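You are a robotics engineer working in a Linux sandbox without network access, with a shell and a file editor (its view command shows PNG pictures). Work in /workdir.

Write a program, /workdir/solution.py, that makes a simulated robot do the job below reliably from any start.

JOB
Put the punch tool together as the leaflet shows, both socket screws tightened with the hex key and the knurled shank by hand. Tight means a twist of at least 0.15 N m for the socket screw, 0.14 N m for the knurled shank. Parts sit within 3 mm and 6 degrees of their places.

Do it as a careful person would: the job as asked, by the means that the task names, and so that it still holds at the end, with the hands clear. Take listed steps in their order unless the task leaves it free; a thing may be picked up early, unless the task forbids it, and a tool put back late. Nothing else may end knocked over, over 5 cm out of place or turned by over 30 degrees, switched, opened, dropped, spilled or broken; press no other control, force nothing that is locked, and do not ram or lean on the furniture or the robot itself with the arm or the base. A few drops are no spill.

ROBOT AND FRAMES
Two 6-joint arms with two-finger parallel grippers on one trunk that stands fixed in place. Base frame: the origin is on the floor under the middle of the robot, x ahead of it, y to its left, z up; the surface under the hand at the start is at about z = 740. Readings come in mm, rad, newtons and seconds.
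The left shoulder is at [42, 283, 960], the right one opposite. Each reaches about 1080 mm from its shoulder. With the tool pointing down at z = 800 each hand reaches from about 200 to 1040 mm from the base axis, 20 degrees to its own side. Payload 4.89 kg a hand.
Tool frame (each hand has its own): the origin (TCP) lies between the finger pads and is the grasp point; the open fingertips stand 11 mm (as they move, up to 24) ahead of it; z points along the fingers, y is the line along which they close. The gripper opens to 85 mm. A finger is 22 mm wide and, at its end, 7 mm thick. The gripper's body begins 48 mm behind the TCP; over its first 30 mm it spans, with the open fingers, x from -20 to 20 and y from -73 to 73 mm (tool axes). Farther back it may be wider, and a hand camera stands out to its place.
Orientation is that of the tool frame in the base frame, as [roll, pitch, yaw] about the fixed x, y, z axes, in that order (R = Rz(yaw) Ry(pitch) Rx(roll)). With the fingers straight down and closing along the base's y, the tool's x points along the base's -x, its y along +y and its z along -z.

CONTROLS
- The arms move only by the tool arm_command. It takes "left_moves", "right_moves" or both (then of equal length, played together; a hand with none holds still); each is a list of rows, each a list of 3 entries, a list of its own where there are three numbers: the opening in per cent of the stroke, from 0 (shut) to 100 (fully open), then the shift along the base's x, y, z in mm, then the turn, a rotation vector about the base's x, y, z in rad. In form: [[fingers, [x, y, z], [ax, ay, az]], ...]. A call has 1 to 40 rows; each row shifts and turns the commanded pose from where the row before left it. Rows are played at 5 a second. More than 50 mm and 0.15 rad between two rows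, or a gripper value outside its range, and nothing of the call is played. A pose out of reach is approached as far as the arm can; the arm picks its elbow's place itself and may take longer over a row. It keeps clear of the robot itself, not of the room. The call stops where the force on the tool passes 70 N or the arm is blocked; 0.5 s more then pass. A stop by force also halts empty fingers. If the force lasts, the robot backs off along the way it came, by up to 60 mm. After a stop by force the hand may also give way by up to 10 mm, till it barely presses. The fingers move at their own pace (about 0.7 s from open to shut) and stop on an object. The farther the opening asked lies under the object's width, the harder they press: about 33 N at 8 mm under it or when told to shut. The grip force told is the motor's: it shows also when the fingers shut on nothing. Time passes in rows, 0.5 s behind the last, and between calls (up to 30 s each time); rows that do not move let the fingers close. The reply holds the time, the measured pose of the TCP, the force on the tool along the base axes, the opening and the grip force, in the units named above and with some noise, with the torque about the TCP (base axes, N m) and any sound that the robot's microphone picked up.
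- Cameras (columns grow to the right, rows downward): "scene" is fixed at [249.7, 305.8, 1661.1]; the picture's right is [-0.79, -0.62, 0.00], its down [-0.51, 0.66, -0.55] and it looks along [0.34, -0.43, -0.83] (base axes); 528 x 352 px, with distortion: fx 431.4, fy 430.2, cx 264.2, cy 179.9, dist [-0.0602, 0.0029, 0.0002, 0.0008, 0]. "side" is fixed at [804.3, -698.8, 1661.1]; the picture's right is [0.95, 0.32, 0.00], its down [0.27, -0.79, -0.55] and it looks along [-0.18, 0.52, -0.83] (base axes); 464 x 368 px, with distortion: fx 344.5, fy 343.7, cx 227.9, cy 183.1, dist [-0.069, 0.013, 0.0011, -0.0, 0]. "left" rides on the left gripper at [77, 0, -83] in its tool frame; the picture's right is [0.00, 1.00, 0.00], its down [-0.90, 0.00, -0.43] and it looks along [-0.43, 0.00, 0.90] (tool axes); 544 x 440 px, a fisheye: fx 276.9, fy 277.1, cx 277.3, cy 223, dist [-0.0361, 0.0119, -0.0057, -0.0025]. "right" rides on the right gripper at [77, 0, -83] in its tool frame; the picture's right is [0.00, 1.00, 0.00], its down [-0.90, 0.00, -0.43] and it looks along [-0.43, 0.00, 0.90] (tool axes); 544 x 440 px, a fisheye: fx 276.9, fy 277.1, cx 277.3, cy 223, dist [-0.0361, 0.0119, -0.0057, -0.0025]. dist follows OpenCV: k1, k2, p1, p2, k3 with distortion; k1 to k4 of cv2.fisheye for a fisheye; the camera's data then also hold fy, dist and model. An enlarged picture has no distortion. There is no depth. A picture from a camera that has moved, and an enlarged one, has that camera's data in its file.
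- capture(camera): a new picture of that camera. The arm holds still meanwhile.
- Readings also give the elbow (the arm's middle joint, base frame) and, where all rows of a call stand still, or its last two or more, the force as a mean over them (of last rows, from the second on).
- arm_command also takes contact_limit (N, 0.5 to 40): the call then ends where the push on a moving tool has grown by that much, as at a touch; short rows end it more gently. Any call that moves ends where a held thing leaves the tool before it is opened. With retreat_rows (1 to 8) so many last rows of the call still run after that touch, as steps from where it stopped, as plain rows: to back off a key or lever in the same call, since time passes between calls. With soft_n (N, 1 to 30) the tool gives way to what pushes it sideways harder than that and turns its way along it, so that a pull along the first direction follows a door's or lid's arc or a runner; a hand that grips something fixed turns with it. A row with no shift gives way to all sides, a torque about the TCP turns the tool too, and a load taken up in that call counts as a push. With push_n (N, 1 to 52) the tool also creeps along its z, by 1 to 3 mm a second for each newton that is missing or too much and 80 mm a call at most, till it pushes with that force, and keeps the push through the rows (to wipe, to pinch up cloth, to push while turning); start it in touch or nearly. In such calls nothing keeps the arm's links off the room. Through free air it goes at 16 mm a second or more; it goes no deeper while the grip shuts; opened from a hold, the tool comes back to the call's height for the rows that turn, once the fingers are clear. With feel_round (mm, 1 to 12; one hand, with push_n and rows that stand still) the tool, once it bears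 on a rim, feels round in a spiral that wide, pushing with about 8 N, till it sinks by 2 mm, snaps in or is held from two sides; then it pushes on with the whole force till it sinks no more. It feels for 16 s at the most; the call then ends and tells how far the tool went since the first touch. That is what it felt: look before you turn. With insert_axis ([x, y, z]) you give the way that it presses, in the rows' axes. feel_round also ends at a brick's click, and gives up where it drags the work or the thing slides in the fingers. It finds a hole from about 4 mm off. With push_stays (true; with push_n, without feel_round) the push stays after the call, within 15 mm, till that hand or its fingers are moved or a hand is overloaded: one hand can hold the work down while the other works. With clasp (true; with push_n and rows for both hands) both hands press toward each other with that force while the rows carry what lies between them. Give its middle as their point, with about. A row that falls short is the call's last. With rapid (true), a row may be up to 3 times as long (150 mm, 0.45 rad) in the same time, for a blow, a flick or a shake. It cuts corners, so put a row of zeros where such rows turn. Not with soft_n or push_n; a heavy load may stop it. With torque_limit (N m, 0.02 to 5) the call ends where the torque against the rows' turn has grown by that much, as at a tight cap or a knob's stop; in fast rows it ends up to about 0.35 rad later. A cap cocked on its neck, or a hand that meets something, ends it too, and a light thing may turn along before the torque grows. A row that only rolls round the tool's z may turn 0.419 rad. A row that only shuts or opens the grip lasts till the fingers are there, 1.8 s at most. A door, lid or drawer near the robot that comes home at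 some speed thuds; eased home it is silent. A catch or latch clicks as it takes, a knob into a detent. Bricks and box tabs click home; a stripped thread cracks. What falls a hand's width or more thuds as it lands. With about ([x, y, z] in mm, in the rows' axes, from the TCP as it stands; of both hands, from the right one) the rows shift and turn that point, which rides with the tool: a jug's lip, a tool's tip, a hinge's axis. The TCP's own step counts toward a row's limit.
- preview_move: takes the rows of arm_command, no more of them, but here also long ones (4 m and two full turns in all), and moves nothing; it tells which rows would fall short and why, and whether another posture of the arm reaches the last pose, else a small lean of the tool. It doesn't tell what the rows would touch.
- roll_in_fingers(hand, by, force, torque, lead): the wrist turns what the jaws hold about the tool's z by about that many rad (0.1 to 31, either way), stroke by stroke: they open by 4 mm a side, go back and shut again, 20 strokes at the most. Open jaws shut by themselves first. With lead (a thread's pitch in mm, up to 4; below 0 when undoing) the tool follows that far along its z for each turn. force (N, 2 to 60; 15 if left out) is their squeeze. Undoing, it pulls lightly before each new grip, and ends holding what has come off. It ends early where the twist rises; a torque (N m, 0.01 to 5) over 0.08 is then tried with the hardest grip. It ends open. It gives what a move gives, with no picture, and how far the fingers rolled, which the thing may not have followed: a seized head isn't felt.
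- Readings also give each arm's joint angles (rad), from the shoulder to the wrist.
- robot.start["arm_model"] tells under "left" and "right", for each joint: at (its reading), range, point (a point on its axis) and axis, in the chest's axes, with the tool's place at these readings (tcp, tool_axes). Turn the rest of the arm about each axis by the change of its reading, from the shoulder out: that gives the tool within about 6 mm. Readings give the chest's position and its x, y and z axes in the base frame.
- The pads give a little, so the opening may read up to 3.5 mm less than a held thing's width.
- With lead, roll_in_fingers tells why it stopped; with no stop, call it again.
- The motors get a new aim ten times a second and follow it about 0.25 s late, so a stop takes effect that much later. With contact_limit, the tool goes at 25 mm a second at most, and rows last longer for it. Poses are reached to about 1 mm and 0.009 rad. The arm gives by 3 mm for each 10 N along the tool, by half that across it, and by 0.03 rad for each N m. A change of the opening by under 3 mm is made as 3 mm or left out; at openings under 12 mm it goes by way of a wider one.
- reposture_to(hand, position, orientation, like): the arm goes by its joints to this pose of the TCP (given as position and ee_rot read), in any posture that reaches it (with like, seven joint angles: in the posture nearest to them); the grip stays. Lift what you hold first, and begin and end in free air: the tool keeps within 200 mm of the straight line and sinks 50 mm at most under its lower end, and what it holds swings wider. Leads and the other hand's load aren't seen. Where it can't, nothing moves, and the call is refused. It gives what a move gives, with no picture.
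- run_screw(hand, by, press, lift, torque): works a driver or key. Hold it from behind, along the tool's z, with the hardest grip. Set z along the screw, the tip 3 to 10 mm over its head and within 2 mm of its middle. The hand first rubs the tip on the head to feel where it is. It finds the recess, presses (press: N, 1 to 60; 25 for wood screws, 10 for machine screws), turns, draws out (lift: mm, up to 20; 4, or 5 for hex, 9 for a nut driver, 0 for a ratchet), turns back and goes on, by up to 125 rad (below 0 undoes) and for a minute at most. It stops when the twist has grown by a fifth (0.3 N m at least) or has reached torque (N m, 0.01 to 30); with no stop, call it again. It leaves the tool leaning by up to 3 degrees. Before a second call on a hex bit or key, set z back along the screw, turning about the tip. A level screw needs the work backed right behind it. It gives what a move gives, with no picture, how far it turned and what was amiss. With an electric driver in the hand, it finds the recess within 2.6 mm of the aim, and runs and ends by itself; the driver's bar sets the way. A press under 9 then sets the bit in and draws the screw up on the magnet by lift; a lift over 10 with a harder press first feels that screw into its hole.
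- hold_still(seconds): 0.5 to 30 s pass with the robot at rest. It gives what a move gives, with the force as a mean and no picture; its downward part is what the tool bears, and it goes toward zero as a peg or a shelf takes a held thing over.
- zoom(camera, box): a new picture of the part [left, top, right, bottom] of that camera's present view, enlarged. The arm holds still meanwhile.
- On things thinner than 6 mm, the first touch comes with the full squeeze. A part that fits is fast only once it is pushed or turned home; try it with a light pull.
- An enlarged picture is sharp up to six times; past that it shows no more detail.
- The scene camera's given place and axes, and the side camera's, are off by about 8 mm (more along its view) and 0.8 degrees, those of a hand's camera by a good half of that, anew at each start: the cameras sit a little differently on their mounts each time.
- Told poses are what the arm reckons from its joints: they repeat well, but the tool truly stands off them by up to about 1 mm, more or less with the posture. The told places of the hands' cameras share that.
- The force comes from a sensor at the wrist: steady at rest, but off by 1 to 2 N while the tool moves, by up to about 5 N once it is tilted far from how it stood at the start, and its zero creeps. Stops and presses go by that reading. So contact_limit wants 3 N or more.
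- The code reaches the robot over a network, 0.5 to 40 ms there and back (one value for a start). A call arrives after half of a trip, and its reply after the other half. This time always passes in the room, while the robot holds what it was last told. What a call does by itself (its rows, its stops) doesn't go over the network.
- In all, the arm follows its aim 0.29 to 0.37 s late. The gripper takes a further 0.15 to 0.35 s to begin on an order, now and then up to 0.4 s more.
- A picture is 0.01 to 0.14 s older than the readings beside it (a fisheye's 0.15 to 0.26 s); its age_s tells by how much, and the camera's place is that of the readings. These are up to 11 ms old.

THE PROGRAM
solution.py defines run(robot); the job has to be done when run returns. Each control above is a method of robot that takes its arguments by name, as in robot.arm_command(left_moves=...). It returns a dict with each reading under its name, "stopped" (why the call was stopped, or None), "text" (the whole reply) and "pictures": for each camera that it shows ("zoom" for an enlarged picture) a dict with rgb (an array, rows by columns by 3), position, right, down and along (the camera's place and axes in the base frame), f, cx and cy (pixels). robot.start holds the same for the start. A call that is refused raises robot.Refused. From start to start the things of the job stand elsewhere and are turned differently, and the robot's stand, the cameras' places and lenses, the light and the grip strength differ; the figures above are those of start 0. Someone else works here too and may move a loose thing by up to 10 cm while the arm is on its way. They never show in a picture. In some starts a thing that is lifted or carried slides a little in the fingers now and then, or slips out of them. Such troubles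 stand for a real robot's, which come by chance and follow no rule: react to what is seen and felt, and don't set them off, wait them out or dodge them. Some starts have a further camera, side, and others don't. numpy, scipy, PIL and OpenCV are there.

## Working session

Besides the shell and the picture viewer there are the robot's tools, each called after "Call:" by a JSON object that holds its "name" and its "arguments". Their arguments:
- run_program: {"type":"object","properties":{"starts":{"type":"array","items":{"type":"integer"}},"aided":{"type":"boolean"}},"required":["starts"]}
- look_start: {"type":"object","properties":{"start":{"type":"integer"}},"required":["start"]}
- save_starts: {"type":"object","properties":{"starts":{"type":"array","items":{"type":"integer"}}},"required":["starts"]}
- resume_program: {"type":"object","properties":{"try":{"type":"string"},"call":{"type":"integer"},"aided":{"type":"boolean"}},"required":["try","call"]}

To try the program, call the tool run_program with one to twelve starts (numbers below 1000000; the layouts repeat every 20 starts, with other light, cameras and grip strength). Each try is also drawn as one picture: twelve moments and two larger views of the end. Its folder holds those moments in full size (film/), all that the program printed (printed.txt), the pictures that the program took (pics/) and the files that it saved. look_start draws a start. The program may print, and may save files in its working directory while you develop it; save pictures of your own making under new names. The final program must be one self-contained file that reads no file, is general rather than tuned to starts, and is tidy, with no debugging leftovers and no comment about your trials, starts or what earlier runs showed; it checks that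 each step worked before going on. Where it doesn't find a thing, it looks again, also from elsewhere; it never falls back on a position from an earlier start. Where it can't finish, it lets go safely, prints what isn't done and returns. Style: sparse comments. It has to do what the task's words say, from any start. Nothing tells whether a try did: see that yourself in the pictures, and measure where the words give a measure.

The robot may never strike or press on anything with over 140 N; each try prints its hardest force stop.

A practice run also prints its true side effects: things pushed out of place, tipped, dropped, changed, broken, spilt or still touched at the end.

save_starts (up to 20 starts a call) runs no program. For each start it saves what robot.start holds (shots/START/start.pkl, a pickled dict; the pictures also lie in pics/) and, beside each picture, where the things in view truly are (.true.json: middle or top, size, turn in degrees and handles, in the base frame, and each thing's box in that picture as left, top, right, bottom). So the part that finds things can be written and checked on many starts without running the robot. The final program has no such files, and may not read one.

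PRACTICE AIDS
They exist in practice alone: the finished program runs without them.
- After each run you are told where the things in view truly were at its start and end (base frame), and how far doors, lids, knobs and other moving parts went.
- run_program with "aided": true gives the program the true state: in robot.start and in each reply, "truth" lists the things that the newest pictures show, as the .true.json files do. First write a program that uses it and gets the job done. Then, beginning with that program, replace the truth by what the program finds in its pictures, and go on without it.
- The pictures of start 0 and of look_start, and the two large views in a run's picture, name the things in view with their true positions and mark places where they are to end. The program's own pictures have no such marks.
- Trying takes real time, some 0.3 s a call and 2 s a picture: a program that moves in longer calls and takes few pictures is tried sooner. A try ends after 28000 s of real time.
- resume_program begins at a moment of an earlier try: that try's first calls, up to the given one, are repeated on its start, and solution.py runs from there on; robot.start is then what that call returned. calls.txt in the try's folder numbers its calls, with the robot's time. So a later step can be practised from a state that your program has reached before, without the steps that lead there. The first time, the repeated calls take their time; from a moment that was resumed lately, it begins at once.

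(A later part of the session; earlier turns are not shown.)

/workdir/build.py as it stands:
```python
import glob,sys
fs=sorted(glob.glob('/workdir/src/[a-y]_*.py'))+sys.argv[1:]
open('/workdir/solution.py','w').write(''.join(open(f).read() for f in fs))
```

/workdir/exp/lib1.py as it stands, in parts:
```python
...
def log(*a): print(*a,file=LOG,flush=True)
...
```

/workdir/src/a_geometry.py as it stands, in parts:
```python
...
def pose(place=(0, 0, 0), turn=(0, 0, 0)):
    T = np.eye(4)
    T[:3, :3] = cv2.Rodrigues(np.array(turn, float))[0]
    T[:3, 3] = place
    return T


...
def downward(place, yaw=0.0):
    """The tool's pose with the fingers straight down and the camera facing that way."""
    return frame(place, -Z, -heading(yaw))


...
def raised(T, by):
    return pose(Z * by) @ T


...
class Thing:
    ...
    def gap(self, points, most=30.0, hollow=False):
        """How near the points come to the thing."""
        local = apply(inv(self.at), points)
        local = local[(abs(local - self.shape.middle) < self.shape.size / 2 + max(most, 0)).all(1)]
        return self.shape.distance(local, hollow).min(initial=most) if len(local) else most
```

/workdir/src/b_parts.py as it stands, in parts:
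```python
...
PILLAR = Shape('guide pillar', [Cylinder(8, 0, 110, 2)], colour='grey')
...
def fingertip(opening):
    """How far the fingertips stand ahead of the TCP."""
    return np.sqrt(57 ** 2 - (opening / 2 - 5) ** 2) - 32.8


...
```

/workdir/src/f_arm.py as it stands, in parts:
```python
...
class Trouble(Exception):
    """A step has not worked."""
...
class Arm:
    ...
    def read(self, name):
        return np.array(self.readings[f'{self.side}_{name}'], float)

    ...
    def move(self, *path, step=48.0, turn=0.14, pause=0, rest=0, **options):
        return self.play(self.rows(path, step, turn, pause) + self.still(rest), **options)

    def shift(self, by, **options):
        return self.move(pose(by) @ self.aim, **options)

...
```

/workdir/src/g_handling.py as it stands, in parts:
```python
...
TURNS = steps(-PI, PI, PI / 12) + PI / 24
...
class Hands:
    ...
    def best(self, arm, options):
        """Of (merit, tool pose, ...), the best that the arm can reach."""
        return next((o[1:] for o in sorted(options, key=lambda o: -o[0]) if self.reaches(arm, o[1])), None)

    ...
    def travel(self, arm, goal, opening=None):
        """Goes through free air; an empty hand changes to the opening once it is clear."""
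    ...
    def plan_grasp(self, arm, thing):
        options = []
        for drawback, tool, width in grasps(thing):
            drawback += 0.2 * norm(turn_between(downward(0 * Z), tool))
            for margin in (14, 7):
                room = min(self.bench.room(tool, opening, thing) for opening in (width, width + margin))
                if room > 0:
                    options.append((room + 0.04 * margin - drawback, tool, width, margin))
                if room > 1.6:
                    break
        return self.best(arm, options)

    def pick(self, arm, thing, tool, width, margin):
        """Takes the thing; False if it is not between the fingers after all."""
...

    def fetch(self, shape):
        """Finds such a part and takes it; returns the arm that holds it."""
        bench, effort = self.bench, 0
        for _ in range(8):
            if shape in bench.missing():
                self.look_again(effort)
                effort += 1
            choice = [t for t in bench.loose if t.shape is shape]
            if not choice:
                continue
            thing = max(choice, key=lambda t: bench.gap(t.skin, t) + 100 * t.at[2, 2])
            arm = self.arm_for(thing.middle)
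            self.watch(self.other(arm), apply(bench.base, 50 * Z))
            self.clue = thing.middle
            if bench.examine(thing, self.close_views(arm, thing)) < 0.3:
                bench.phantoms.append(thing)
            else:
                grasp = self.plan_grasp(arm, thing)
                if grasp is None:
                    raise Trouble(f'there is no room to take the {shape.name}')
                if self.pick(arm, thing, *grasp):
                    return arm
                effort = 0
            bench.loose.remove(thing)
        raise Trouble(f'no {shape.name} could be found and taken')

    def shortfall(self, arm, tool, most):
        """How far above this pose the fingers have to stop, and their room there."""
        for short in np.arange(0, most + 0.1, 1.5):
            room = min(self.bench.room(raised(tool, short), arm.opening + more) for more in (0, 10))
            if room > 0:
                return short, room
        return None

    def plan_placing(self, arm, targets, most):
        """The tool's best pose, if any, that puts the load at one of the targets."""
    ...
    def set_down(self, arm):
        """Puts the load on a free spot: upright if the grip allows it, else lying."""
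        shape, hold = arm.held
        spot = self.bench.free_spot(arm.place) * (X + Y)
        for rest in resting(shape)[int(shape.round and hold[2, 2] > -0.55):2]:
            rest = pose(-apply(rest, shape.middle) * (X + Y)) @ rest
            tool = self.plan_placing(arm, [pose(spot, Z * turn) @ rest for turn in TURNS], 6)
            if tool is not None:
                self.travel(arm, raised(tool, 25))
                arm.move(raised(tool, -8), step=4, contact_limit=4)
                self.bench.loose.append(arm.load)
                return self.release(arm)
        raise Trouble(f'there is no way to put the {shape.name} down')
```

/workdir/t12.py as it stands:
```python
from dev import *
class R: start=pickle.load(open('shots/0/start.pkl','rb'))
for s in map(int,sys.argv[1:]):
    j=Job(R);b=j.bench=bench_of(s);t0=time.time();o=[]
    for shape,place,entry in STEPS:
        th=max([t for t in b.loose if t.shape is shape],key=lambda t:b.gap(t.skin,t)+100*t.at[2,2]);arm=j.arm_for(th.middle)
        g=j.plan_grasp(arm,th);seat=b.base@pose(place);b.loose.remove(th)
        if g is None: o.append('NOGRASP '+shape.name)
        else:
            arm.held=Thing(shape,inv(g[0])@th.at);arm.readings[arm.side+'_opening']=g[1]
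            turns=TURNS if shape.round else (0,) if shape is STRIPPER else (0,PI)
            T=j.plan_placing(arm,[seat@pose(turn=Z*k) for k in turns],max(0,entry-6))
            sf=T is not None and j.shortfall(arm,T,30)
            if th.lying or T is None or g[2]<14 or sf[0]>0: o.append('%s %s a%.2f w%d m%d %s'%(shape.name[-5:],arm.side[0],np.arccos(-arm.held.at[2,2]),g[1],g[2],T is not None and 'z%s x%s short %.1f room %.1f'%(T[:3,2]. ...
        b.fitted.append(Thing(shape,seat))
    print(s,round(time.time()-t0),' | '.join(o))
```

```bash
cd /workdir && python3 - <<'EOF'
import re
p='src/g_handling.py';s=open(p).read()
s=s.replace("""        for short in np.arange(0, most + 0.1, 1.5):
            room = min(self.bench.room(raised(tool, short), arm.opening + more) for more in (0, 10))
""","""        threaded = [t for t in self.bench.fitted if t.shape is PILLAR and norm((t.at - tool @ arm.held.at)[:2, 3]) < 4]
        for short in np.arange(0, most + 0.1, 1.5):
            room = min(self.bench.room(raised(tool, short), arm.opening + more, *threaded) for more in (0, 10))
""")
s=s.replace("""            tool = self.plan_placing(arm, [pose(spot, Z * turn) @ rest for turn in TURNS], 6)
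""","""            turns = arm.sign * np.arange(1.5, 2.5, 0.3) if Thing(shape, rest).lying else TURNS
            tool = self.plan_placing(arm, [pose(spot, Z * turn) @ rest for turn in turns], 6)
""")
s=s.replace("for margin in (14, 7):","for margin in (14, 7, 4):")
s=s.replace("""                    options.append((room + 0.04 * margin - drawback, tool, width, margin))
""","""                    options.append((room - 4 / margin - drawback, tool, width, margin))
""")
s=s.replace("""                if grasp is None:
                    raise Trouble(f'there is no room to take the {shape.name}')
                if self.pick(arm, thing, *grasp):
""","""                if grasp is None:
                    self.drag(arm, thing)
                elif self.pick(arm, thing, *grasp):
""")
s=s.replace("""    def fetch(self, shape):
""","""    def drag(self, arm, thing):
        \"\"\"Draws a thing out of a tight spot, with the shut fingertips on top of it.\"\"\"
        bench, skin = self.bench, thing.skin
        way = max(map(heading, TURNS), key=lambda way: sum(bench.gap(skin + k * way, thing) for k in (5, 15, 30)))
        top = skin[skin[:, 2] > skin[:, 2].max() - 1].mean(0) + Z * fingertip(0)
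        tools = [(downward(top + k * way, turn), 0.1 * abs(turn) + 0.1 * k) for turn in TURNS for k in (-3, 1, 5)]
        found = self.best(arm, [(room - cost, tool) for tool, cost in tools if (room := bench.room(tool, 0, thing)) > 0])
        if found is None:
            raise Trouble(f'there is no room to take the {thing.shape.name}')
        self.travel(arm, raised(found[0], 15), 0)
        arm.move(raised(found[0], -3), step=4, contact_limit=4)
        arm.shift(25 * way, step=3, push_n=4)
        arm.shift(40 * Z, step=10)

    def fetch(self, shape):
""")
open(p,'w').write(s)
EOF
export OMP_NUM_THREADS=1 OPENBLAS_NUM_THREADS=1; (python3 t12.py 22 28 31 > /tmp/o1 2>&1 & python3 t12.py 37 39 20 >/tmp/o2 2>&1; wait); cat /tmp/o1 /tmp/o2
```

```text
/workdir/t12.py:14: RuntimeWarning: invalid value encountered in arccos
  if th.lying or T is None or g[2]<14 or sf[0]>0: o.append('%s %s a%.2f w%d m%d %s'%(shape.name[-5:],arm.side[0],np.arccos(-arm.held.at[2,2]),g[1],g[2],T is not None and 'z%s x%s short %.1f room %.1f'%(T[:3,2].round(1),T[:3,0].round(1),*sf)))
22 20 screw l a1.57 w13 m14 False | NOGRASP socket screw | shank r a0.77 w27 m14 z[-0.7  0.  -0.7] x[-0.7  0.   0.7] short 0.0 room 2.0
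28 25 screw l a1.57 w35 m14 False | NOGRASP socket screw | h bar r anan w30 m7 z[ 0.  0. -1.] x[-0. -1.  0.] short 0.0 room 2.0 | shank r a0.77 w27 m14 z[-0.7  0.  -0.7] x[-0.7  0.   0.7] short 0.0 room 2.0
31 21 screw l a1.57 w13 m14 False | NOGRASP socket screw | shank r a1.90 w27 m14 False
37 19 screw l a1.57 w35 m14 False | NOGRASP socket screw | shank r a1.57 w27 m14 False
39 26 NOGRASP socket screw | screw l a1.57 w35 m14 False | punch l a1.57 w14 m14 False | shank r a0.77 w27 m14 z[ 0.6  0.3 -0.7] x[-0.6 -0.4 -0.7] short 0.0 room 2.0
20 20 screw l a1.57 w35 m7 False | screw l a1.57 w13 m14 False | shank r a0.77 w27 m14 z[ 0.6  0.3 -0.7] x[-0.6 -0.4 -0.7] short 0.0 room 2.0
```

```bash
cd /workdir && python3 build.py src/z_debug.py && python3 -c "import ast;ast.parse(open('solution.py').read())"
```

```text
(no output)
```

Call:
{"name": "run_program", "arguments": {"starts": [23,26]}}

```text
start 23: the program ran to its end; ended at 1369 s after 621 calls; force stops 0; side effects: none; picture: runs/020_start23/film.png
truly, at the start (base frame, mm): stripper plate middle [485.0, -54.0, 749.0], turned 118.0 degrees; punch bar middle [702.0, -381.0, 766.0], turned -87.0 degrees; head plate middle [762.0, -380.0, 769.0], turned -90.0 degrees; guide pillar middle [715.0, 240.0, 809.0], turned -90.0 degrees; dowel pin middle [665.0, 240.0, 773.0], turned -90.0 degrees; die button middle [507.0, -399.0, 752.0], turned -174.0 degrees; die spring middle [441.0, -321.0, 760.0], turned -25.0 degrees; guide bush middle [416.0, -432.0, 752.0], turned 86.0 degrees; round punch middle [750.0, 158.0, 765.0], turned -117.0 degrees; guide pillar middle [715.0, 190.0, 809.0], turned -90.0 degrees; dowel pin middle [665.0, 190.0, 773.0], turned -90.0 degrees;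 die button middle [419.0, -206.0, 752.0], turned -101.0 degrees; die spring middle [751.0, -138.0, 760.0], turned 77.0 degrees; guide bush middle [595.0, -510.0, 752.0], turned 140.0 degrees; round punch middle [732.0, 24.0, 765.0], turned -170.0 degrees; socket screw middle [717.0, 91.0, 772.0], turned -138.0 degrees
truly, at the end (base frame, mm): stripper plate middle [613.0, -101.0, 777.0], turned -90.0 degrees; punch bar middle [599.0, -101.0, 819.0], turned -90.0 degrees; head plate middle [599.0, -100.0, 843.0], turned -90.0 degrees; guide pillar middle [599.0, -183.0, 800.0], turned 167.0 degrees; dowel pin middle [628.0, -53.0, 773.0], turned -122.0 degrees; die button middle [600.0, -52.0, 766.0], turned -139.0 degrees; die spring middle [599.0, -183.0, 788.0], turned 7.0 degrees; guide bush middle [600.0, -18.0, 821.0], turned 113.0 degrees; round punch middle [599.0, -53.0, 808.0], turned -176.0 degrees; guide pillar middle [600.0, -19.0, 800.0], turned -122.0 degrees; die button middle [600.0, -148.0, 766.0], turned -79.0 degrees; die spring middle [599.0, -19.0, 788.0], turned 96.0 degrees; guide bush middle [599.0, -183.0, 821.0], turned 167.0 degrees; round punch middle [599.0, -148.0, 808.0], turned 130.0 degrees; socket screw middle [628.0, -83.0, 777.0], turned 58.0 degrees; knurled shank middle [599.0, -100.0, 859.0], turned 0.0 degrees
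The punch tool is put together.

start 26: the program ran to its end; ended at 3268 s after 1283 calls; force stops 0; side effects: none; picture: runs/020_start26/film.png
truly, at the start (base frame, mm): stripper plate middle [468.0, -74.0, 749.0], turned 125.0 degrees; punch bar middle [707.0, -432.0, 766.0], turned -94.0 degrees; head plate middle [762.0, -430.0, 769.0], turned -90.0 degrees; guide pillar middle [715.0, 190.0, 809.0], turned -90.0 degrees; dowel pin middle [665.0, 190.0, 773.0], turned -90.0 degrees; die button middle [512.0, -206.0, 752.0], turned -35.0 degrees; die spring middle [767.0, -78.0, 760.0], turned 50.0 degrees; guide bush middle [481.0, -327.0, 752.0], turned -137.0 degrees; round punch middle [761.0, 45.0, 765.0], turned -115.0 degrees; guide pillar middle [715.0, 140.0, 809.0], turned -90.0 degrees; dowel pin middle [665.0, 140.0, 773.0], turned -90.0 degrees; die button middle [813.0, -223.0, 752.0], turned -166.0 degrees; die spring middle [703.0, -208.0, 760.0], turned -13.0 degrees; guide bush middle [527.0, -520.0, 752.0], turned -38.0 degrees; round punch middle [830.0, 29.0, 765.0], turned -41.0 degrees; socket screw middle [665.0, 90.0, 771.0], turned -90.0 degrees
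truly, at the end (base frame, mm): stripper plate middle [613.0, -150.0, 777.0], turned -90.0 degrees; punch bar middle [707.0, -432.0, 766.0], turned -94.0 degrees; head plate middle [762.0, -430.0, 769.0], turned -90.0 degrees; guide pillar middle [715.0, 190.0, 809.0], turned -90.0 degrees; dowel pin middle [628.0, -198.0, 773.0], turned -119.0 degrees; die button middle [600.0, -198.0, 766.0], turned -3.0 degrees; die spring middle [767.0, -78.0, 760.0], turned 50.0 degrees; guide bush middle [481.0, -327.0, 752.0], turned -137.0 degrees; round punch middle [761.0, 45.0, 765.0], turned -115.0 degrees; guide pillar middle [715.0, 140.0, 809.0], turned -90.0 degrees; dowel pin middle [628.0, -102.0, 773.0], turned -121.0 degrees; die button middle [600.0, -102.0, 766.0], turned -129.0 degrees; die spring middle [703.0, -208.0, 760.0], turned -13.0 degrees; guide bush middle [527.0, -520.0, 752.0], turned -38.0 degrees; round punch middle [830.0, 29.0, 765.0], turned -41.0 degrees; socket screw middle [628.0, -168.0, 785.0], turned -135.0 degrees
Trying again: no socket screw could be found and taken.
Trying again: no socket screw could be found and taken.
Trying again: no socket screw could be found and taken.
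Trying again: no socket screw could be found and taken.
Trying again: no socket screw could be found and taken.
Trying again: no socket screw could be found and taken.
Trying again: no socket screw could be found and taken.
Stopped: no socket screw could be found and taken. Not done: socket screw, guide pillar, guide pillar, die spring, die spring, guide bush, guide bush, punch bar, round punch, round punch, head plate, knurled shank.
```

```bash
cd /workdir && cat > L.sh <<'EOF'
grep -v -e '    \.' -e anchor runs/$1/log.txt | sed 's/  */ /g; s/\[ /[/g; s/ \]/]/g' | cut -c1-${2:-150}
EOF
sh L.sh 020_start23 | grep -v -e plan_ -e 'park'
```

```text
 25 #13 calibrate left [610.9 -100.1 739.8] z[-0. 0. 1.] = [606. -100.2 739.7] z[0. 0. 1.]
 46 #22 calibrate right [606. -100.2 739.7] z[0. 0. 1.] = [607.5 -99.8 739.8] z[0. 0. 1.]
 81 #46 spotted <socket screw [654.6 35.3 742.4] z[0.77 -0.614 0.176]> <knurled shank [568. -319.6 751.9] z[0.42 -0.907 0.032]> missing []
 81 #46 >fit dowel pin (20, -48, 14) 14
 121 #51 search dowel pin 2 d [1.3 1.3 -0.6] a 0.007 s 0.64
 121 #51 examine <dowel pin [664. 189.8 753.9] z[0.002 0.001 1.]> 0.64
 133 #55 search dowel pin 1 d [0.1 0.5 -0.1] a 0.002 s 0.52
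 136 #57 pick left <dowel pin [664. 189.8 753.9] z[0.002 0.001 1.]> [664.1 189.9 802.1] z[-0.002 -0.001 -1.] 8 14 = True
 140 #60 search dowel pin 2 d [-1.2 -1.4 0.] a 0.015 s 0.44
 140 #60 gauge <dowel pin [1.3 -1.9 48.9] z[-0.015 0.001 -1.]>
 151 #67 lower left [628. -146.7 802.9] z[0.014 -0.007 -1.] 0.00 = 8.69
 154 #69 insert left [626.6 -148. 754.] z[0. 0. 1.] 14 = 8.69
 170 #78 press left <dowel pin [626.6 -148. 754.] z[0. 0. 1.]> 8.69 = -1.12
 170 #78 fit = <dowel pin [626.6 -148. 754.] z[0. 0. 1.]>
 170 #78 >fit dowel pin (20, 48, 14) 14
 179 #83 search dowel pin 2 d [1.7 1.2 0.7] a 0.011 s 0.58
 179 #83 examine <dowel pin [663.9 240. 754.1] z[0.001 0.002 1.]> 0.58
 188 #86 search dowel pin 1 d [0.2 0.2 0.] a 0.005 s 0.52
 191 #88 pick left <dowel pin [663.9 240. 754.1] z[0.001 0.002 1.]> [664. 240.1 802.3] z[-0.001 -0.002 -1.] 8 14 = True
 195 #91 search dowel pin 2 d [-0.1 -1.3 -0.3] a 0.007 s 0.48
 195 #91 gauge <dowel pin [-0.6 -1.2 48.3] z[-0.001 -0.007 -1.]>
 205 #98 lower left [627. -50.4 802.3] z[-0.003 -0.006 -1.] 0.00 = 6.96
 208 #100 insert left [626.8 -52. 754.] z[0. 0. 1.] 14 = 6.96
 223 #108 press left <dowel pin [626.8 -52. 754.] z[0. 0. 1.]> 6.96 = -1.02
 223 #108 fit = <dowel pin [626.8 -52. 754.] z[0. 0. 1.]>
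 223 #108 >fit die button (-8, -48, 14) 14
 235 #114 search die button 2 d [0. -0.1 0.6] a 0.011 s 0.66
 235 #114 examine <die button [417.4 -206. 740.] z[0.002 -0.001 1.]> 0.66
 242 #117 search die button 1 d [0. 0.1 -0.3] a 0.003 s 0.64
 246 #119 pick right <die button [417.4 -206. 740.] z[0.002 -0.001 1.]> [417.5 -206. 779.5] z[-0.002 0.001 -1.] 20 14 = True
 249 #122 search die button 2 d [0.5 0.7 -0.1] a 0.019 s 0.59
 249 #122 gauge <die button [-0.5 0.3 40.2] z[-0.014 0.012 -1.]>
 259 #129 lower right [598.1 -149.3 794.2] z[0.006 0.018 -1.] 0.00 = 3.81
 262 #131 insert right [598.6 -148. 754.] z[0. 0. 1.] 14 = 3.81
 273 #137 press right <die button [598.6 -148. 754.] z[0. 0. 1.]> 3.81 = -0.42
 273 #137 fit = <die button [598.6 -148. 754.] z[0. 0. 1.]>
 273 #137 >fit die button (-8, 48, 14) 14
 281 #142 search die button 2 d [0.1 0.7 0.2] a 0.016 s 0.62
 281 #142 examine <die button [506.3 -398.6 739.7] z[-0.003 -0.001 1.]> 0.62
 288 #145 search die button 1 d [0. -0.1 0.1] a 0.005 s 0.67
 292 #147 pick right <die button [506.3 -398.6 739.7] z[-0.003 -0.001 1.]> [506.2 -398.6 779.1] z[0.003 0.001 -1.] 20 14 = True
 296 #150 search die button 2 d [-0.4 1.8 0.5] a 0.013 s 0.61
 296 #150 gauge <die button [-1.1 1.8 39.] z[0.007 -0.011 -1.]>
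 306 #157 lower right [598.8 -53.6 793.1] z[-0. -0.013 -1.] 0.00 = 11.79
 308 #160 search die button 2 d [0.4 -0.7 -0.1] a 0.020 s 0.61
 308 #160 gauge <die button [-1.1 1. 39.1] z[-0.009 0.002 -1.]>
 319 #167 lower right [598.1 -53.6 793.1] z[0.006 0.006 -1.] 0.00 = 7.66
 322 #169 insert right [598.8 -52. 754.] z[0. 0. 1.] 14 = 7.66
 332 #175 press right <die button [598.8 -52. 754.] z[0. 0. 1.]> 7.66 = -0.32
 332 #175 fit = <die button [598.8 -52. 754.] z[0. 0. 1.]>
 332 #175 >fit stripper plate (5, 0, 28) 24
 345 #181 search stripper plate 2 d [0.6 1.1 -0.4] a 0.006 s 0.52
 345 #181 search stripper plate 2 d [0.6 0.9 -0.6] a 0.005 s 0.32
 345 #181 examine <stripper plate [483.9 -53. 739.5] z[-0.006 -0.003 1.]> 0.52
 354 #184 search stripper plate 1 d [0. -0.1 -0.1] a 0.008 s 0.56
 358 #186 pick left <stripper plate [483.9 -53. 739.5] z[-0.006 -0.003 1.]> [483.8 -53.1 762.3] z[0.006 0.003 -1.] 54 14 = True
 363 #189 search stripper plate 2 d [-1.6 1.9 0.] a 0.017 s 0.44
 363 #189 gauge <stripper plate [-2.3 1.6 23.] z[-0. -0.017 -1.]>
 372 #195 lower left [612.9 -102.3 791.1] z[0.017 0. -1.] 0.00 = -1.20
 375 #197 insert left [611.7 -100. 768.] z[0. 0. 1.] 24 = -1.20
 375 #197 fit = <stripper plate [611.7 -100. 768.] z[0. 0. 1.]>
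 375 #197 >fit socket screw (20, -18, 27.50) 19.50
 382 #201 search socket screw 2 d [-1.2 -0.3 -0.1] a 0.073 s 0.58
 382 #201 search socket screw 2 d [1.3 1.1 -0.1] a 0.072 s 0.35
 382 #201 examine <socket screw [714.5 89.9 754.1] z[0.084 0.046 0.995]> 0.58
 389 #204 search socket screw 1 d [-0.3 0.3 0.3] a 0.015 s 0.54
 392 #206 pick left <socket screw [714.5 89.9 754.1] z[0.084 0.046 0.995]> [718.9 92.4 806.1] z[-0.084 -0.046 -0.995] 13 14 = True
 395 #209 search socket screw 2 d [0.2 -0.5 0.5] a 0.018 s 0.53
 395 #209 gauge <socket screw [-0.3 -0.4 51.8] z[0.018 0.005 -1.]>
 400 #212 lower left [627.3 -118.3 819.3] z[-0.012 0.014 -1.] 0.00 = 1.62
 403 #214 insert left [626.7 -118. 767.5] z[0. 0. 1.] 19.50 = 1.62
 410 #218 press left <socket screw [626.7 -118. 767.5] z[0. 0. 1.]> 1.62 = -0.52
 410 #218 fit = <socket screw [626.7 -118. 767.5] z[0. 0. 1.]>
 410 #218 >fit socket screw (20, 18, 27.50) 19.50
 418 #222 search socket screw 2 d [0. 0.6 -0.4] a 0.032 s 0.53
 418 #222 search socket screw 2 d [1.6 2.8 2.] a 0.188 s 0.28
 418 #222 examine <socket screw [654.6 35.9 742.] z[0.787 -0.596 0.157]> 0.53
 428 #225 search socket screw 1 d [0.4 0.4 0.1] a 0.005 s 0.50
 432 #228 pick left <socket screw [654.6 35.9 742.] z[0.787 -0.596 0.157]> [681.2 15.8 766.5] z[0.125 -0.095 -0.988] 13 14 = True
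 432 #228 insert left [626.7 -82. 767.5] z[0. 0. 1.] 19.50 = None
 432 #228 >set_down left
 441 #232 set_down = None
 450 #237 search socket screw 2 d [-2. 0.9 -1.6] a 0.048 s 0.54
 450 #237 search socket screw 2 d [-3.1 1.1 2.6] a 0.253 s 0.31
 450 #237 examine <socket screw [512.7 98.5 742.5] z[0.082 0.986 0.145]> 0.54
 460 #240 search socket screw 1 d [-0.2 0.1 0.1] a 0.007 s 0.45
 464 #242 pick left <socket screw [512.7 98.5 742.5] z[0.082 0.986 0.145]> [515.6 132.6 768.4] z[-0.04 -0.483 -0.875] 13 14 = True
 470 #245 search socket screw 2 d [-3. -0.7 0.5] a 0.036 s 0.46
 470 #245 gauge <socket screw [18.7 -2.1 36.7] z[-0.803 0.034 -0.595]>
 473 #247 lower left [611.3 -72.1 804.4] z[0.705 -0.386 -0.595] 7.50 = 5.68
 476 #249 insert left [626.7 -82. 767.5] z[0. 0. 1.] 19.50 = 5.68
 483 #253 press left <socket screw [626.7 -82. 767.5] z[0. 0. 1.]> 5.68 = -0.52
 483 #253 fit = <socket screw [626.7 -82. 767.5] z[0. 0. 1.]>
 483 #253 >tighten (<socket screw [626.7 -118. 767.5] z[0. 0. 1.]>, <socket screw [626.7 -82. 767.5] z[0. 0. 1.]>)
 493 #258 search hex key 2 d [2.5 -0.7 -0.6] a 0.019 s 0.62
 493 #258 examine <hex key [568.9 290. 753.5] z[-0.017 0.012 1.]> 0.62
 500 #261 search hex key 1 d [1.7 -0.4 0.3] a 0.013 s 0.65
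 505 #264 pick left <hex key [568.9 290. 753.5] z[-0.017 0.012 1.]> [566.6 291.6 883.6] z[0.017 -0.012 -1.] 18 14 = True
 511 #268 search hex key 2 d [-2.2 1.4 0.8] a 0.007 s 0.63
 511 #268 search blade 2 d [-0.1 -0.2 -0.] a 0.002 s 0.59
 511 #268 gauge <hex key [-3.1 1. 129.3] z[0.003 0.003 -1.]>
 524 #271 stroke left <socket screw [626.7 -118. 766.8] z[0. 0. 1.]> = False
 530 #274 search hex key 2 d [-0.7 -0.6 0.5] a 0.007 s 0.65
 530 #274 search blade 2 d [-0. -0.1 0.2] a 0.001 s 0.59
 530 #274 gauge <hex key [-3. 2. 128.6] z[0.004 -0.004 -1.]>
 543 #277 stroke left <socket screw [626.7 -118. 766.6] z[0. 0. 1.]> = False
 548 #280 search hex key 2 d [-1.4 0.9 -0.] a 0.012 s 0.65
 548 #280 search blade 2 d [-0.9 -1.3 0.4] a 0.011 s 0.59
 548 #280 gauge <hex key [-4.1 4.1 128.2] z[0.012 -0.018 -1.]>
 561 #283 stroke left <socket screw [626.7 -118. 765.9] z[0. 0. 1.]> = False
 567 #286 search hex key 2 d [-0. 1.2 -0.2] a 0.007 s 0.63
 567 #286 search blade 2 d [-0.9 -1.5 0.4] a 0.012 s 0.58
 567 #286 gauge <hex key [-4.4 5. 127.9] z[0.015 -0.026 -1.]>
 579 #289 stroke left <socket screw [626.7 -118. 764.7] z[0. 0. 1.]> = False
 585 #292 search hex key 2 d [-0.2 0.1 -0.6] a 0.002 s 0.60
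 585 #292 search blade 2 d [-0.9 -1.4 0.] a 0.012 s 0.56
 585 #292 gauge <hex key [-4.1 6.8 128.5] z[0.015 -0.038 -0.999]>
 598 #295 stroke left <socket screw [626.7 -118. 762.9] z[0. 0. 1.]> = False
 604 #298 search hex key 2 d [-0.6 -0.4 0.5] a 0.008 s 0.65
 604 #298 search blade 2 d [0. -0.2 0.1] a 0.001 s 0.60
 604 #298 gauge <hex key [-3.9 7.6 127.9] z[0.013 -0.046 -0.999]>
 617 #301 stroke left <socket screw [626.7 -118. 761.8] z[0. 0. 1.]> = False
 622 #304 search hex key 2 d [0. 0.2 0.1] a 0.002 s 0.64
 622 #304 search blade 2 d [-1. -1.6 0.6] a 0.013 s 0.60
 622 #304 gauge <hex key [-3.5 9.2 127.1] z[0.008 -0.058 -0.998]>
 635 #307 stroke left <socket screw [626.7 -118. 761.7] z[0. 0. 1.]> = False
 641 #310 search hex key 2 d [-0.9 -0.7 0.] a 0.013 s 0.64
 641 #310 search blade 2 d [-0. -0.2 -0.1] a 0.002 s 0.60
 641 #310 gauge <hex key [-3.4 10.5 127.1] z[0.008 -0.072 -0.997]>
 652 #316 stroke left <socket screw [626.7 -118. 761.3] z[0. 0. 1.]> = True
 656 #320 search hex key 2 d [-1.3 0.4 -0.9] a 0.007 s 0.62
 656 #320 search blade 2 d [0. 0. -0.4] a 0.000 s 0.55
 656 #320 gauge <hex key [-4.5 11.3 128.2] z[0.014 -0.076 -0.997]>
 669 #323 stroke left <socket screw [626.7 -82. 767.5] z[0. 0. 1.]> = False
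 674 #326 search hex key 2 d [-0.5 0.2 0.6] a 0.005 s 0.62
 674 #326 search blade 2 d [0. -0. -0.1] a 0.000 s 0.55
 674 #326 gauge <hex key [-5. 11.5 127.7] z[0.019 -0.078 -0.997]>
 687 #329 stroke left <socket screw [626.7 -82. 766.8] z[0. 0. 1.]> = False
 693 #332 search hex key 2 d [-1.3 -0.3 0.5] a 0.011 s 0.60
 693 #332 search blade 2 d [0. -0.1 -0.1] a 0.001 s 0.54
 693 #332 gauge <hex key [-5.5 12.7 127.2] z[0.024 -0.088 -0.996]>
 705 #335 stroke left <socket screw [626.7 -82. 766.1] z[0. 0. 1.]> = False
 711 #338 search hex key 2 d [-1.2 -0.2 0.6] a 0.010 s 0.61
 711 #338 search blade 2 d [-0.1 -0.2 -0.] a 0.002 s 0.54
 711 #338 gauge <hex key [-6. 13.8 126.5] z[0.03 -0.096 -0.995]>
 723 #341 stroke left <socket screw [626.7 -82. 765.4] z[0. 0. 1.]> = False
 729 #344 search hex key 2 d [-2.2 0.5 1.] a 0.017 s 0.58
 729 #344 search blade 2 d [-0. -0.4 0.3] a 0.003 s 0.54
 729 #344 gauge <hex key [-7.5 15.3 125.1] z[0.04 -0.108 -0.993]>
 741 #347 stroke left <socket screw [626.7 -82. 765.6] z[0. 0. 1.]> = False
 747 #350 search hex key 2 d [-2. 0.3 -0.1] a 0.014 s 0.58
 747 #350 search blade 2 d [-0. -0.5 0.7] a 0.004 s 0.54
 747 #350 gauge <hex key [-8.7 16.9 124.3] z[0.048 -0.119 -0.992]>
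 760 #353 stroke left <socket screw [626.7 -82. 765.] z[0. 0. 1.]> = False
 765 #356 search hex key 2 d [-0.1 1.2 -1.1] a 0.008 s 0.59
 765 #356 search blade 2 d [-1.1 -2. 0.6] a 0.015 s 0.54
 765 #356 gauge <hex key [-8.9 18.4 124.7] z[0.052 -0.133 -0.99]>
 778 #359 stroke left <socket screw [626.7 -82. 763.3] z[0. 0. 1.]> = False
 784 #362 search hex key 2 d [-1.6 1.1 0.2] a 0.016 s 0.57
 784 #362 search blade 2 d [-0.1 -0.5 0.6] a 0.004 s 0.55
 784 #362 gauge <hex key [-10.5 19.1 123.7] z[0.065 -0.139 -0.988]>
 796 #365 stroke left <socket screw [626.7 -82. 763.] z[0. 0. 1.]> = False
 802 #368 search hex key 2 d [0.4 1.8 -0.7] a 0.011 s 0.60
 802 #368 search blade 2 d [-1.2 -2.2 0.2] a 0.016 s 0.53
 802 #368 gauge <hex key [-10.7 20.1 124.] z[0.066 -0.145 -0.987]>
 814 #375 stroke left <socket screw [626.7 -82. 763.] z[0. 0. 1.]> = True
 821 #379 search hex key 2 d [-2. 0.4 -1.4] a 0.018 s 0.68
 821 #379 search blade 2 d [-0.2 -0.2 0.7] a 0.003 s 0.52
 821 #379 gauge <hex key [-8.6 20.3 124.9] z[0.071 -0.159 -0.985]>
 835 #386 lower left [568.8 288.8 880.7] z[-0.074 -0.158 -0.985] 0.00 = 1.39
 837 #388 insert left [568.4 288.9 753.9] z[0. 0. 1.] 42.00 = 1.39
 837 #388 tighten = None
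 837 #388 >fit guide pillar (-8, -82, 5) 23
 850 #394 search guide pillar 2 d [2. 0.5 0.1] a 0.016 s 0.48
 850 #394 examine <guide pillar [714.1 239.6 754.] z[-0. 0.004 1.]> 0.48
 857 #397 search guide pillar 1 d [-0.2 0.3 0.] a 0.003 s 0.47
 861 #399 pick left <guide pillar [714.1 239.6 754.] z[-0. 0.004 1.]> [714.1 240.1 860.1] z[0. -0.004 -1.] 16 14 = True
 867 #402 search guide pillar 2 d [-1.5 -0.7 -0.2] a 0.007 s 0.62
 867 #402 gauge <guide pillar [0.7 -1.4 105.7] z[0. 0.007 -1.]>
 871 #404 lower left [599.6 -181.8 850.7] z[0.003 0.006 -1.] 0.00 = 0.09
 873 #406 insert left [598.6 -182. 745.] z[0. 0. 1.] 23 = 0.09
 873 #406 fit = <guide pillar [598.6 -182. 745.] z[0. 0. 1.]>
 873 #406 >fit guide pillar (-8, 82, 5) 23
 882 #411 search guide pillar 2 d [0.1 1.4 -0.4] a 0.011 s 0.48
 882 #411 examine <guide pillar [713.9 189.5 754.3] z[-0. 0.004 1.]> 0.48
 889 #414 search guide pillar 1 d [0.5 0.5 0.] a 0.003 s 0.60
 893 #416 pick left <guide pillar [713.9 189.5 754.3] z[-0. 0.004 1.]> [713.8 189.9 860.4] z[0. -0.004 -1.] 16 14 = True
 896 #419 search guide pillar 2 d [0.3 0.1 -1.3] a 0.005 s 0.55
 896 #419 gauge <guide pillar [-0.8 0.3 107.4] z[0.001 -0.004 -1.]>
 900 #421 lower left [598.4 -17.5 852.4] z[-0.003 -0.003 -1.] 0.00 = -1.12
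 902 #423 insert left [598.8 -18. 745.] z[0. 0. 1.] 23 = -1.12
 902 #423 fit = <guide pillar [598.8 -18. 745.] z[0. 0. 1.]>
 902 #423 >fit die spring (-8, -82, 28) 87
 914 #429 search die spring 2 d [0.5 0.3 0.3] a 0.002 s 0.70
 914 #429 examine <die spring [439.7 -320.7 739.7] z[0. -0. 1.]> 0.70
 921 #432 search die spring 1 d [-0.5 -0. -0.1] a 0.002 s 0.67
 924 #434 pick right <die spring [439.7 -320.7 739.7] z[0. -0. 1.]> [439.7 -320.7 787.4] z[-0. 0. -1.] 25 14 = True
 928 #437 search die spring 2 d [0.4 1.4 0.3] a 0.008 s 0.53
 928 #437 gauge <die spring [0.2 1. 47.] z[0.005 -0.007 -1.]>
 935 #439 lower right [599.3 -182.4 815.] z[-0. -0.008 -1.] 0.00 = -0.10
 938 #441 insert right [598.6 -182. 768.] z[0. 0. 1.] 87 = -0.10
 938 #441 fit = <die spring [598.6 -182. 768.] z[0. 0. 1.]>
 938 #441 >fit die spring (-8, 82, 28) 87
 946 #446 search die spring 2 d [0.6 1. -0.3] a 0.006 s 0.72
 946 #446 examine <die spring [749.9 -137.1 739.9] z[-0.002 -0. 1.]> 0.72
 953 #449 search die spring 1 d [-0.1 -0.3 -0.3] a 0.002 s 0.67
 956 #451 pick right <die spring [749.9 -137.1 739.9] z[-0.002 -0. 1.]> [749.9 -137.1 787.6] z[0.002 0. -1.] 25 14 = True
 960 #454 search die spring 2 d [0.7 1.9 0.4] a 0.007 s 0.51
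 960 #454 gauge <die spring [-1.6 1.3 47.6] z[0.004 -0.006 -1.]>
 967 #456 lower right [598.1 -19.6 815.6] z[-0. -0.007 -1.] 0.00 = -0.32
 970 #458 insert right [598.8 -18. 768.] z[0. 0. 1.] 87 = -0.32
 970 #458 fit = <die spring [598.8 -18. 768.] z[0. 0. 1.]>
 970 #458 >fit guide bush (-8, -82, 69) 46
 979 #463 search guide bush 2 d [0.6 0.1 1.3] a 0.026 s 0.66
 979 #463 search guide bush 2 d [-1.5 -0.6 -1.] a 0.031 s 0.30
 979 #463 examine <guide bush [594.3 -509.3 740.2] z[-0.001 -0.001 1.]> 0.66
 987 #466 search guide bush 1 d [-0.6 0.3 -0.3] a 0.002 s 0.63
 991 #468 pick right <guide bush [594.3 -509.3 740.2] z[-0.001 -0.001 1.]> [594.3 -509.3 773.1] z[0.001 0.001 -1.] 22 14 = True
 995 #471 search guide bush 2 d [0.9 1.7 -0.3] a 0.008 s 0.55
 995 #471 gauge <guide bush [-0.9 1.1 33.] z[-0.004 0.007 -1.]>
1000 #473 lower right [598.4 -183.6 842.] z[-0. 0.008 -1.] 0.00 = -0.50
1003 #475 insert right [598.6 -182. 809.] z[0. 0. 1.] 46 = -0.50
1003 #475 fit = <guide bush [598.6 -182. 809.] z[0. 0. 1.]>
1003 #475 >fit guide bush (-8, 82, 69) 46
1012 #480 search guide bush 2 d [-0. 0.4 1.7] a 0.028 s 0.66
1012 #480 search guide bush 2 d [-1.5 1.5 -0.4] a 0.025 s 0.30
1012 #480 examine <guide bush [414.4 -430.9 740.4] z[-0.003 -0. 1.]> 0.66
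1020 #483 search guide bush 1 d [0.1 -0.6 0.1] a 0.007 s 0.63
1024 #486 pick right <guide bush [414.4 -430.9 740.4] z[-0.003 -0. 1.]> [414.4 -430.9 773.3] z[0.003 0. -1.] 22 14 = True
1029 #489 search guide bush 2 d [0.4 1.6 -0.5] a 0.012 s 0.58
1029 #489 gauge <guide bush [-1.8 1.2 33.1] z[-0.012 -0.002 -1.]>
1034 #491 lower right [597.5 -20.1 842.] z[0.012 0.005 -1.] 0.00 = -0.28
1037 #493 insert right [598.8 -18. 809.] z[0. 0. 1.] 46 = -0.28
1037 #493 fit = <guide bush [598.8 -18. 809.] z[0. 0. 1.]>
1037 #493 >fit punch bar (-8, 0, 73) 42
1046 #498 search punch bar 2 d [0.4 0.5 0.] a 0.011 s 0.53
1046 #498 examine <punch bar [700.7 -380.6 759.9] z[-0.011 -0.002 1.]> 0.53
1053 #501 search punch bar 1 d [0.2 0.5 -0.3] a 0.008 s 0.59
1057 #503 pick right <punch bar [700.7 -380.6 759.9] z[-0.011 -0.002 1.]> [700.5 -380.7 779.2] z[0.011 0.002 -1.] 30 14 = True
1064 #506 search punch bar 2 d [1.2 0.3 -0.5] a 0.018 s 0.43
1064 #506 gauge <punch bar [0.3 -1.2 20.8] z[-0.007 0.017 -1.]>
1071 #509 search punch bar 2 d [1.7 0. 0.8] a 0.018 s 0.44
1071 #509 gauge <punch bar [0.3 0.4 20.1] z[-0. 0.001 -1.]>
1084 #516 lower right [598.3 -100.3 833.1] z[0.001 -0. -1.] 0.00 = 7.18
1086 #518 insert right [598.7 -100. 813.] z[0. 0. 1.] 42 = 7.18
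1098 #524 press right <punch bar [598.7 -100. 813.] z[0. 0. 1.]> 7.18 = -0.22
1098 #524 fit = <punch bar [598.7 -100. 813.] z[0. 0. 1.]>
1098 #524 >fit round punch (-8, -48, 43) 42
1110 #530 search round punch 2 d [-0.2 1. 0.7] a 0.017 s 0.62
1110 #530 search round punch 2 d [-1.4 0.8 -2.] a 0.056 s 0.21
1110 #530 examine <round punch [730.7 24.1 740.4] z[-0.001 0.002 1.]> 0.62
1117 #533 search round punch 1 d [0.2 0.1 -0.1] a 0.003 s 0.59
1120 #535 pick left <round punch [730.7 24.1 740.4] z[-0.001 0.002 1.]> [730.6 24.2 807.] z[0.001 -0.002 -1.] 14 14 = True
1125 #538 search round punch 2 d [1.1 -2.2 -0.4] a 0.024 s 0.60
1125 #538 gauge <round punch [-2.4 -0.1 67.4] z[0.003 -0.024 -1.]>
1130 #540 lower left [599.1 -145.3 850.4] z[-0.022 -0.009 -1.] 0.00 = -0.12
1133 #542 insert left [598.6 -148. 783.] z[0. 0. 1.] 42 = -0.12
1133 #542 fit = <round punch [598.6 -148. 783.] z[0. 0. 1.]>
1133 #542 >fit round punch (-8, 48, 43) 42
1142 #547 search round punch 2 d [0.8 0.8 0.3] a 0.025 s 0.63
1142 #547 search round punch 2 d [-0.3 0.8 -2.4] a 0.050 s 0.23
1142 #547 examine <round punch [748.8 158. 740.5] z[-0. 0.002 1.]> 0.63
1149 #550 search round punch 1 d [-0.7 0.1 -0.2] a 0.003 s 0.60
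1152 #552 pick left <round punch [748.8 158. 740.5] z[-0. 0.002 1.]> [748.8 158.1 807.2] z[0. -0.002 -1.] 14 14 = True
1157 #555 search round punch 2 d [0.3 -3. -0.5] a 0.012 s 0.58
1157 #555 gauge <round punch [-2.4 -1.2 67.] z[-0.008 -0.009 -1.]>
1159 #558 search round punch 2 d [0.3 -0.1 -0.4] a 0.003 s 0.55
1159 #558 gauge <round punch [-2.7 -1. 67.4] z[-0.01 -0.011 -1.]>
1164 #560 lower left [598.7 -48.2 850.3] z[-0.005 -0.014 -1.] 0.00 = -0.36
1167 #562 insert left [598.8 -52. 783.] z[0. 0. 1.] 42 = -0.36
1167 #562 fit = <round punch [598.8 -52. 783.] z[0. 0. 1.]>
1167 #562 >fit head plate (-8, 0, 93) 22
1179 #568 search head plate 2 d [-0.1 0.5 0.3] a 0.014 s 0.58
1179 #568 examine <head plate [760.7 -380. 760.4] z[-0.014 -0.001 1.]> 0.58
1187 #571 search head plate 1 d [0. -0.5 -0.1] a 0.008 s 0.59
1192 #573 pick right <head plate [760.7 -380. 760.4] z[-0.014 -0.001 1.]> [760.4 -380.1 779.7] z[0.014 0.001 -1.] 30 14 = True
1196 #576 search head plate 2 d [0.6 2.3 1.1] a 0.010 s 0.51
1196 #576 gauge <head plate [-1.7 -0.6 18.4] z[0.003 -0.01 -1.]>
1201 #579 lower right [598. -101.7 851.4] z[0.01 -0.003 -1.] 0.00 = 1.29
1204 #581 insert right [598.7 -100. 833.] z[0. 0. 1.] 22 = 1.29
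1213 #586 press right <head plate [598.7 -100. 833.] z[0. 0. 1.]> 1.29 = -0.32
1213 #586 fit = <head plate [598.7 -100. 833.] z[0. 0. 1.]>
1213 #586 >fit knurled shank (-8, 0, 105) 7
1222 #591 search knurled shank 2 d [-1. 0.5 3.9] a 0.086 s 0.36
1222 #591 search knurled shank 2 d [-1.1 1.3 0.2] a 0.048 s 0.42
1222 #591 examine <knurled shank [582.1 -351.3 753.3] z[-0.407 0.913 0.014]> 0.42
1231 #594 search knurled shank 1 d [-0.6 2.2 -0.2] a 0.007 s 0.52
1234 #596 pick right <knurled shank [582.1 -351.3 753.3] z[-0.407 0.913 0.014]> [568.7 -321.3 767.1] z[0.289 -0.647 -0.706] 27 14 = True
1240 #599 search knurled shank 2 d [1.2 1.4 -3.5] a 0.022 s 0.46
1240 #599 gauge <knurled shank [-15.6 1.4 32.9] z[0.711 -0.007 -0.703]>
1244 #601 lower right [611.2 -101.3 879.3] z[-0.711 -0.003 -0.703] 0.00 = 0.21
1246 #603 insert right [598.7 -100. 845.] z[0. 0. 1.] 7 = 0.21
1246 #603 fit = <knurled shank [598.7 -100. 845.] z[0. 0. 1.]>
1246 #603 >screw_on <knurled shank [598.7 -100. 845.] z[0. 0. 1.]>
1304 #607 TEXT fingers rolled: 12.008
1304 #607 TEXT strokes: 6
1343 #608 TEXT fingers rolled: 7.069
1343 #608 TEXT strokes: 5
1353 #615 screw_on = None
1369 #621 FINAL shank [-9.2 -0.2 101.7] z[-0.004 0.003 1.] 0.46 knurl 37/14 base [606.7 -100. 740.] cpu 138
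```

View /workdir/runs/020_start23/film.png

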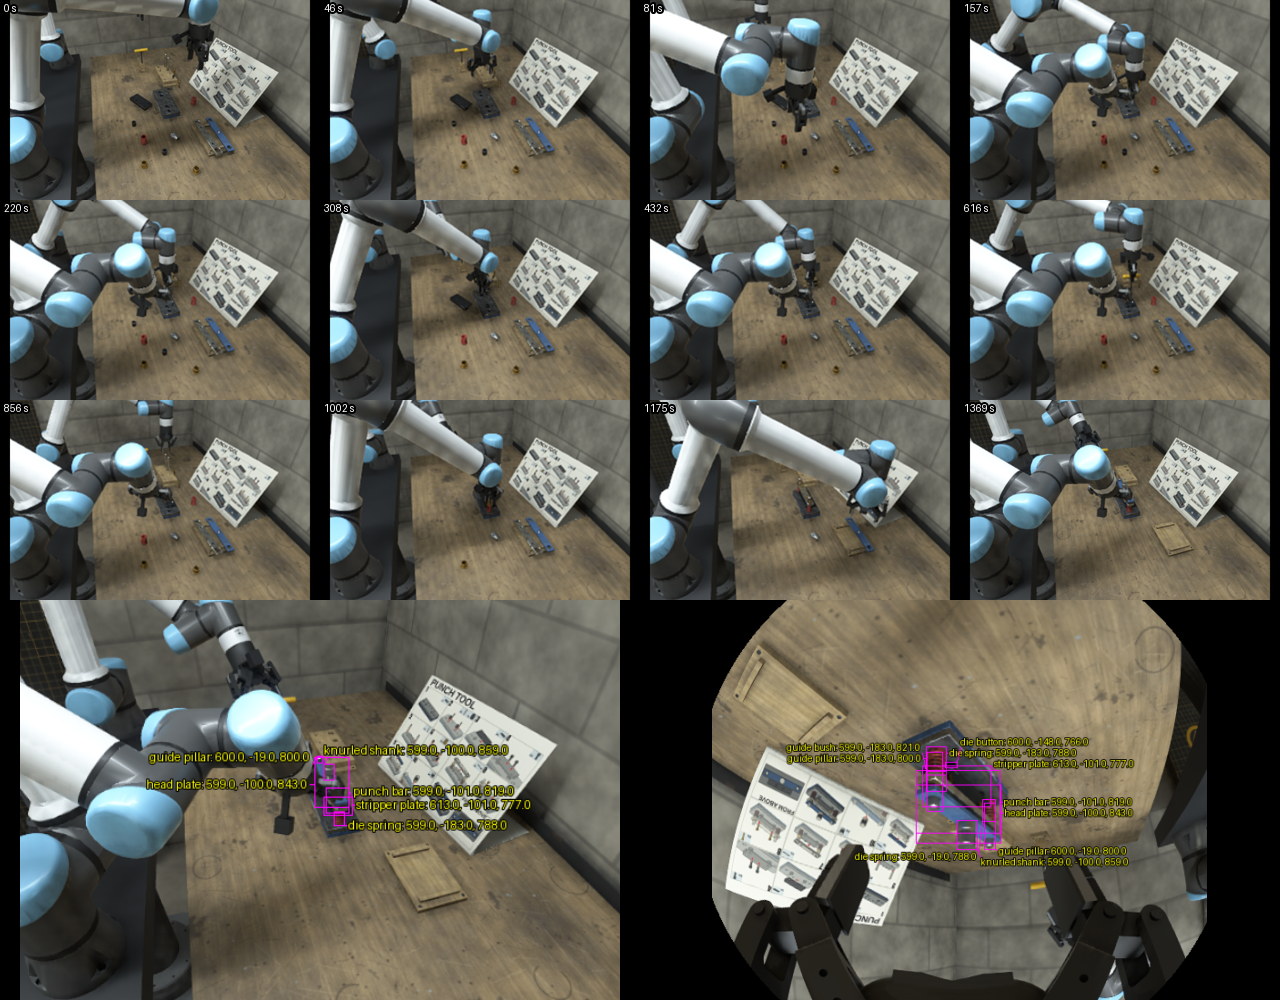

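```bash
cd /workdir && sh L.sh 020_start26 170 | awk '/>fit socket screw \(20, 18/{f=1} f' | head -24; ls runs/020_start26/o*screw* | head -8
```

```text
 396 #198 >fit socket screw (20, 18, 27.50) 19.50
 404 #202 search socket screw 2 d [0.8 1.1 -2.1] a 0.053 s 0.57
 404 #202 search socket screw 2 d [1. 1.2 -1.5] a 0.116 s 0.28
 404 #202 examine <socket screw [701.2 -35.5 742.4] z[-0.757 -0.634 0.159]> 0.57
 404 #202 plan_grasp left <socket screw [701.2 -35.5 742.4] z[-0.757 -0.634 0.159]> = ([675.2 -57.2 768.8] z[0.362 0.303 -0.882], 13, 14)
 412 #205 search socket screw 1 d [0. 0. 0.] a 0.000 s 0.00
 414 #206 pick left <socket screw [701.2 -35.5 742.4] z[-0.757 -0.634 0.159]> [675.2 -57.2 768.8] z[0.362 0.303 -0.882] 13 14 = False
 414 #206 >look_again 0
 433 #215 spotted <socket screw [701.1 -35.9 741.9] z[-0.763 -0.638 0.105]> missing []
 433 #215 look_again = None
 446 #219 search socket screw 2 d [0.1 0.4 0.6] a 0.055 s 0.57
 446 #219 search socket screw 2 d [0.2 0.3 2.4] a 0.142 s 0.29
 446 #219 examine <socket screw [701.2 -35.4 742.4] z[-0.756 -0.634 0.16]> 0.57
 446 #219 plan_grasp left <socket screw [701.2 -35.4 742.4] z[-0.756 -0.634 0.16]> = ([675.3 -57.1 768.9] z[0.361 0.302 -0.882], 13, 14)
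 456 #222 search socket screw 1 d [0. 0. 0.] a 0.000 s 0.00
 458 #223 pick left <socket screw [701.2 -35.4 742.4] z[-0.756 -0.634 0.16]> [675.3 -57.1 768.9] z[0.361 0.302 -0.882] 13 14 = False
 458 #223 >look_again 0
 478 #232 spotted <socket screw [701. -35.9 741.8] z[-0.764 -0.634 0.12]> missing []
 478 #232 look_again = None
 491 #236 search socket screw 2 d [-0.1 0.3 1.] a 0.046 s 0.57
 491 #236 search socket screw 2 d [0. 0.3 1.9] a 0.116 s 0.28
 491 #236 examine <socket screw [701. -35.6 742.8] z[-0.755 -0.635 0.164]> 0.57
 491 #236 plan_grasp left <socket screw [701. -35.6 742.8] z[-0.755 -0.635 0.164]> = ([675.2 -57.3 769.4] z[0.357 0.3 -0.884], 13, 14)
 501 #239 search socket screw 1 d [0. 0. 0.] a 0.000 s 0.00
runs/020_start26/o0186_exam_socket_screw.jpg
runs/020_start26/o0194_gauge_socket_screw.jpg
runs/020_start26/o0202_exam_socket_screw.jpg
runs/020_start26/o0219_exam_socket_screw.jpg
runs/020_start26/o0236_exam_socket_screw.jpg
runs/020_start26/o0253_exam_socket_screw.jpg
runs/020_start26/o0270_exam_socket_screw.jpg
runs/020_start26/o0287_exam_socket_screw.jpg
```

```bash
cd /workdir && ls runs/020_start26/pics | grep png | awk -F_ '$1>=200 && $1<=206'; ls runs/020_start26/pics | wc -l; grep -n -e '^20[3-6]' runs/020_start26/calls.txt | cut -c1-150; sed -n 200,208p runs/020_start26/calls.txt | cut -c1-150; cat sheet.py; df -h /workdir | tail -1; du -sh runs
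```

```text
201_zoom.png
205_zoom.png
1004
203:203 409.2 s arm_command
204:204 412.1 s arm_command
205:205 412.2 s zoom
206:206 414.2 s arm_command
200 400.1 s zoom
201 404.4 s arm_command
202 404.4 s zoom
203 409.2 s arm_command
204 412.1 s arm_command
205 412.2 s zoom
206 414.2 s arm_command
207 415.1 s arm_command
208 421.8 s arm_command
import cv2,numpy as np,sys
def sheet(files,cols,out,scale=1,label=True):
    ims=[cv2.imread(f) if isinstance(f,str) else f for f in files]
    h=max(i.shape[0] for i in ims if i is not None);w=max(i.shape[1] for i in ims if i is not None)
    rows=(len(ims)+cols-1)//cols
    S=np.zeros((rows*h,cols*w,3),np.uint8)
    for k,i in enumerate(ims):
        if i is None: continue
        S[k//cols*h:k//cols*h+i.shape[0],k%cols*w:k%cols*w+i.shape[1]]=i
        if label and isinstance(files[k],str): cv2.putText(S,files[k][-32:],(k%cols*w+2,k//cols*h+14),0,0.5,(0,255,255),1)
    if scale!=1: S=cv2.resize(S,None,fx=scale,fy=scale,interpolation=cv2.INTER_AREA if scale<1 else cv2.INTER_CUBIC)
    cv2.imwrite(out,S)
if __name__=='__main__':
    sheet(sys.argv[4:],int(sys.argv[2]),sys.argv[1],float(sys.argv[3]))
/dev/vda        252G  2.4G   79G   3% /
890M	runs
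```

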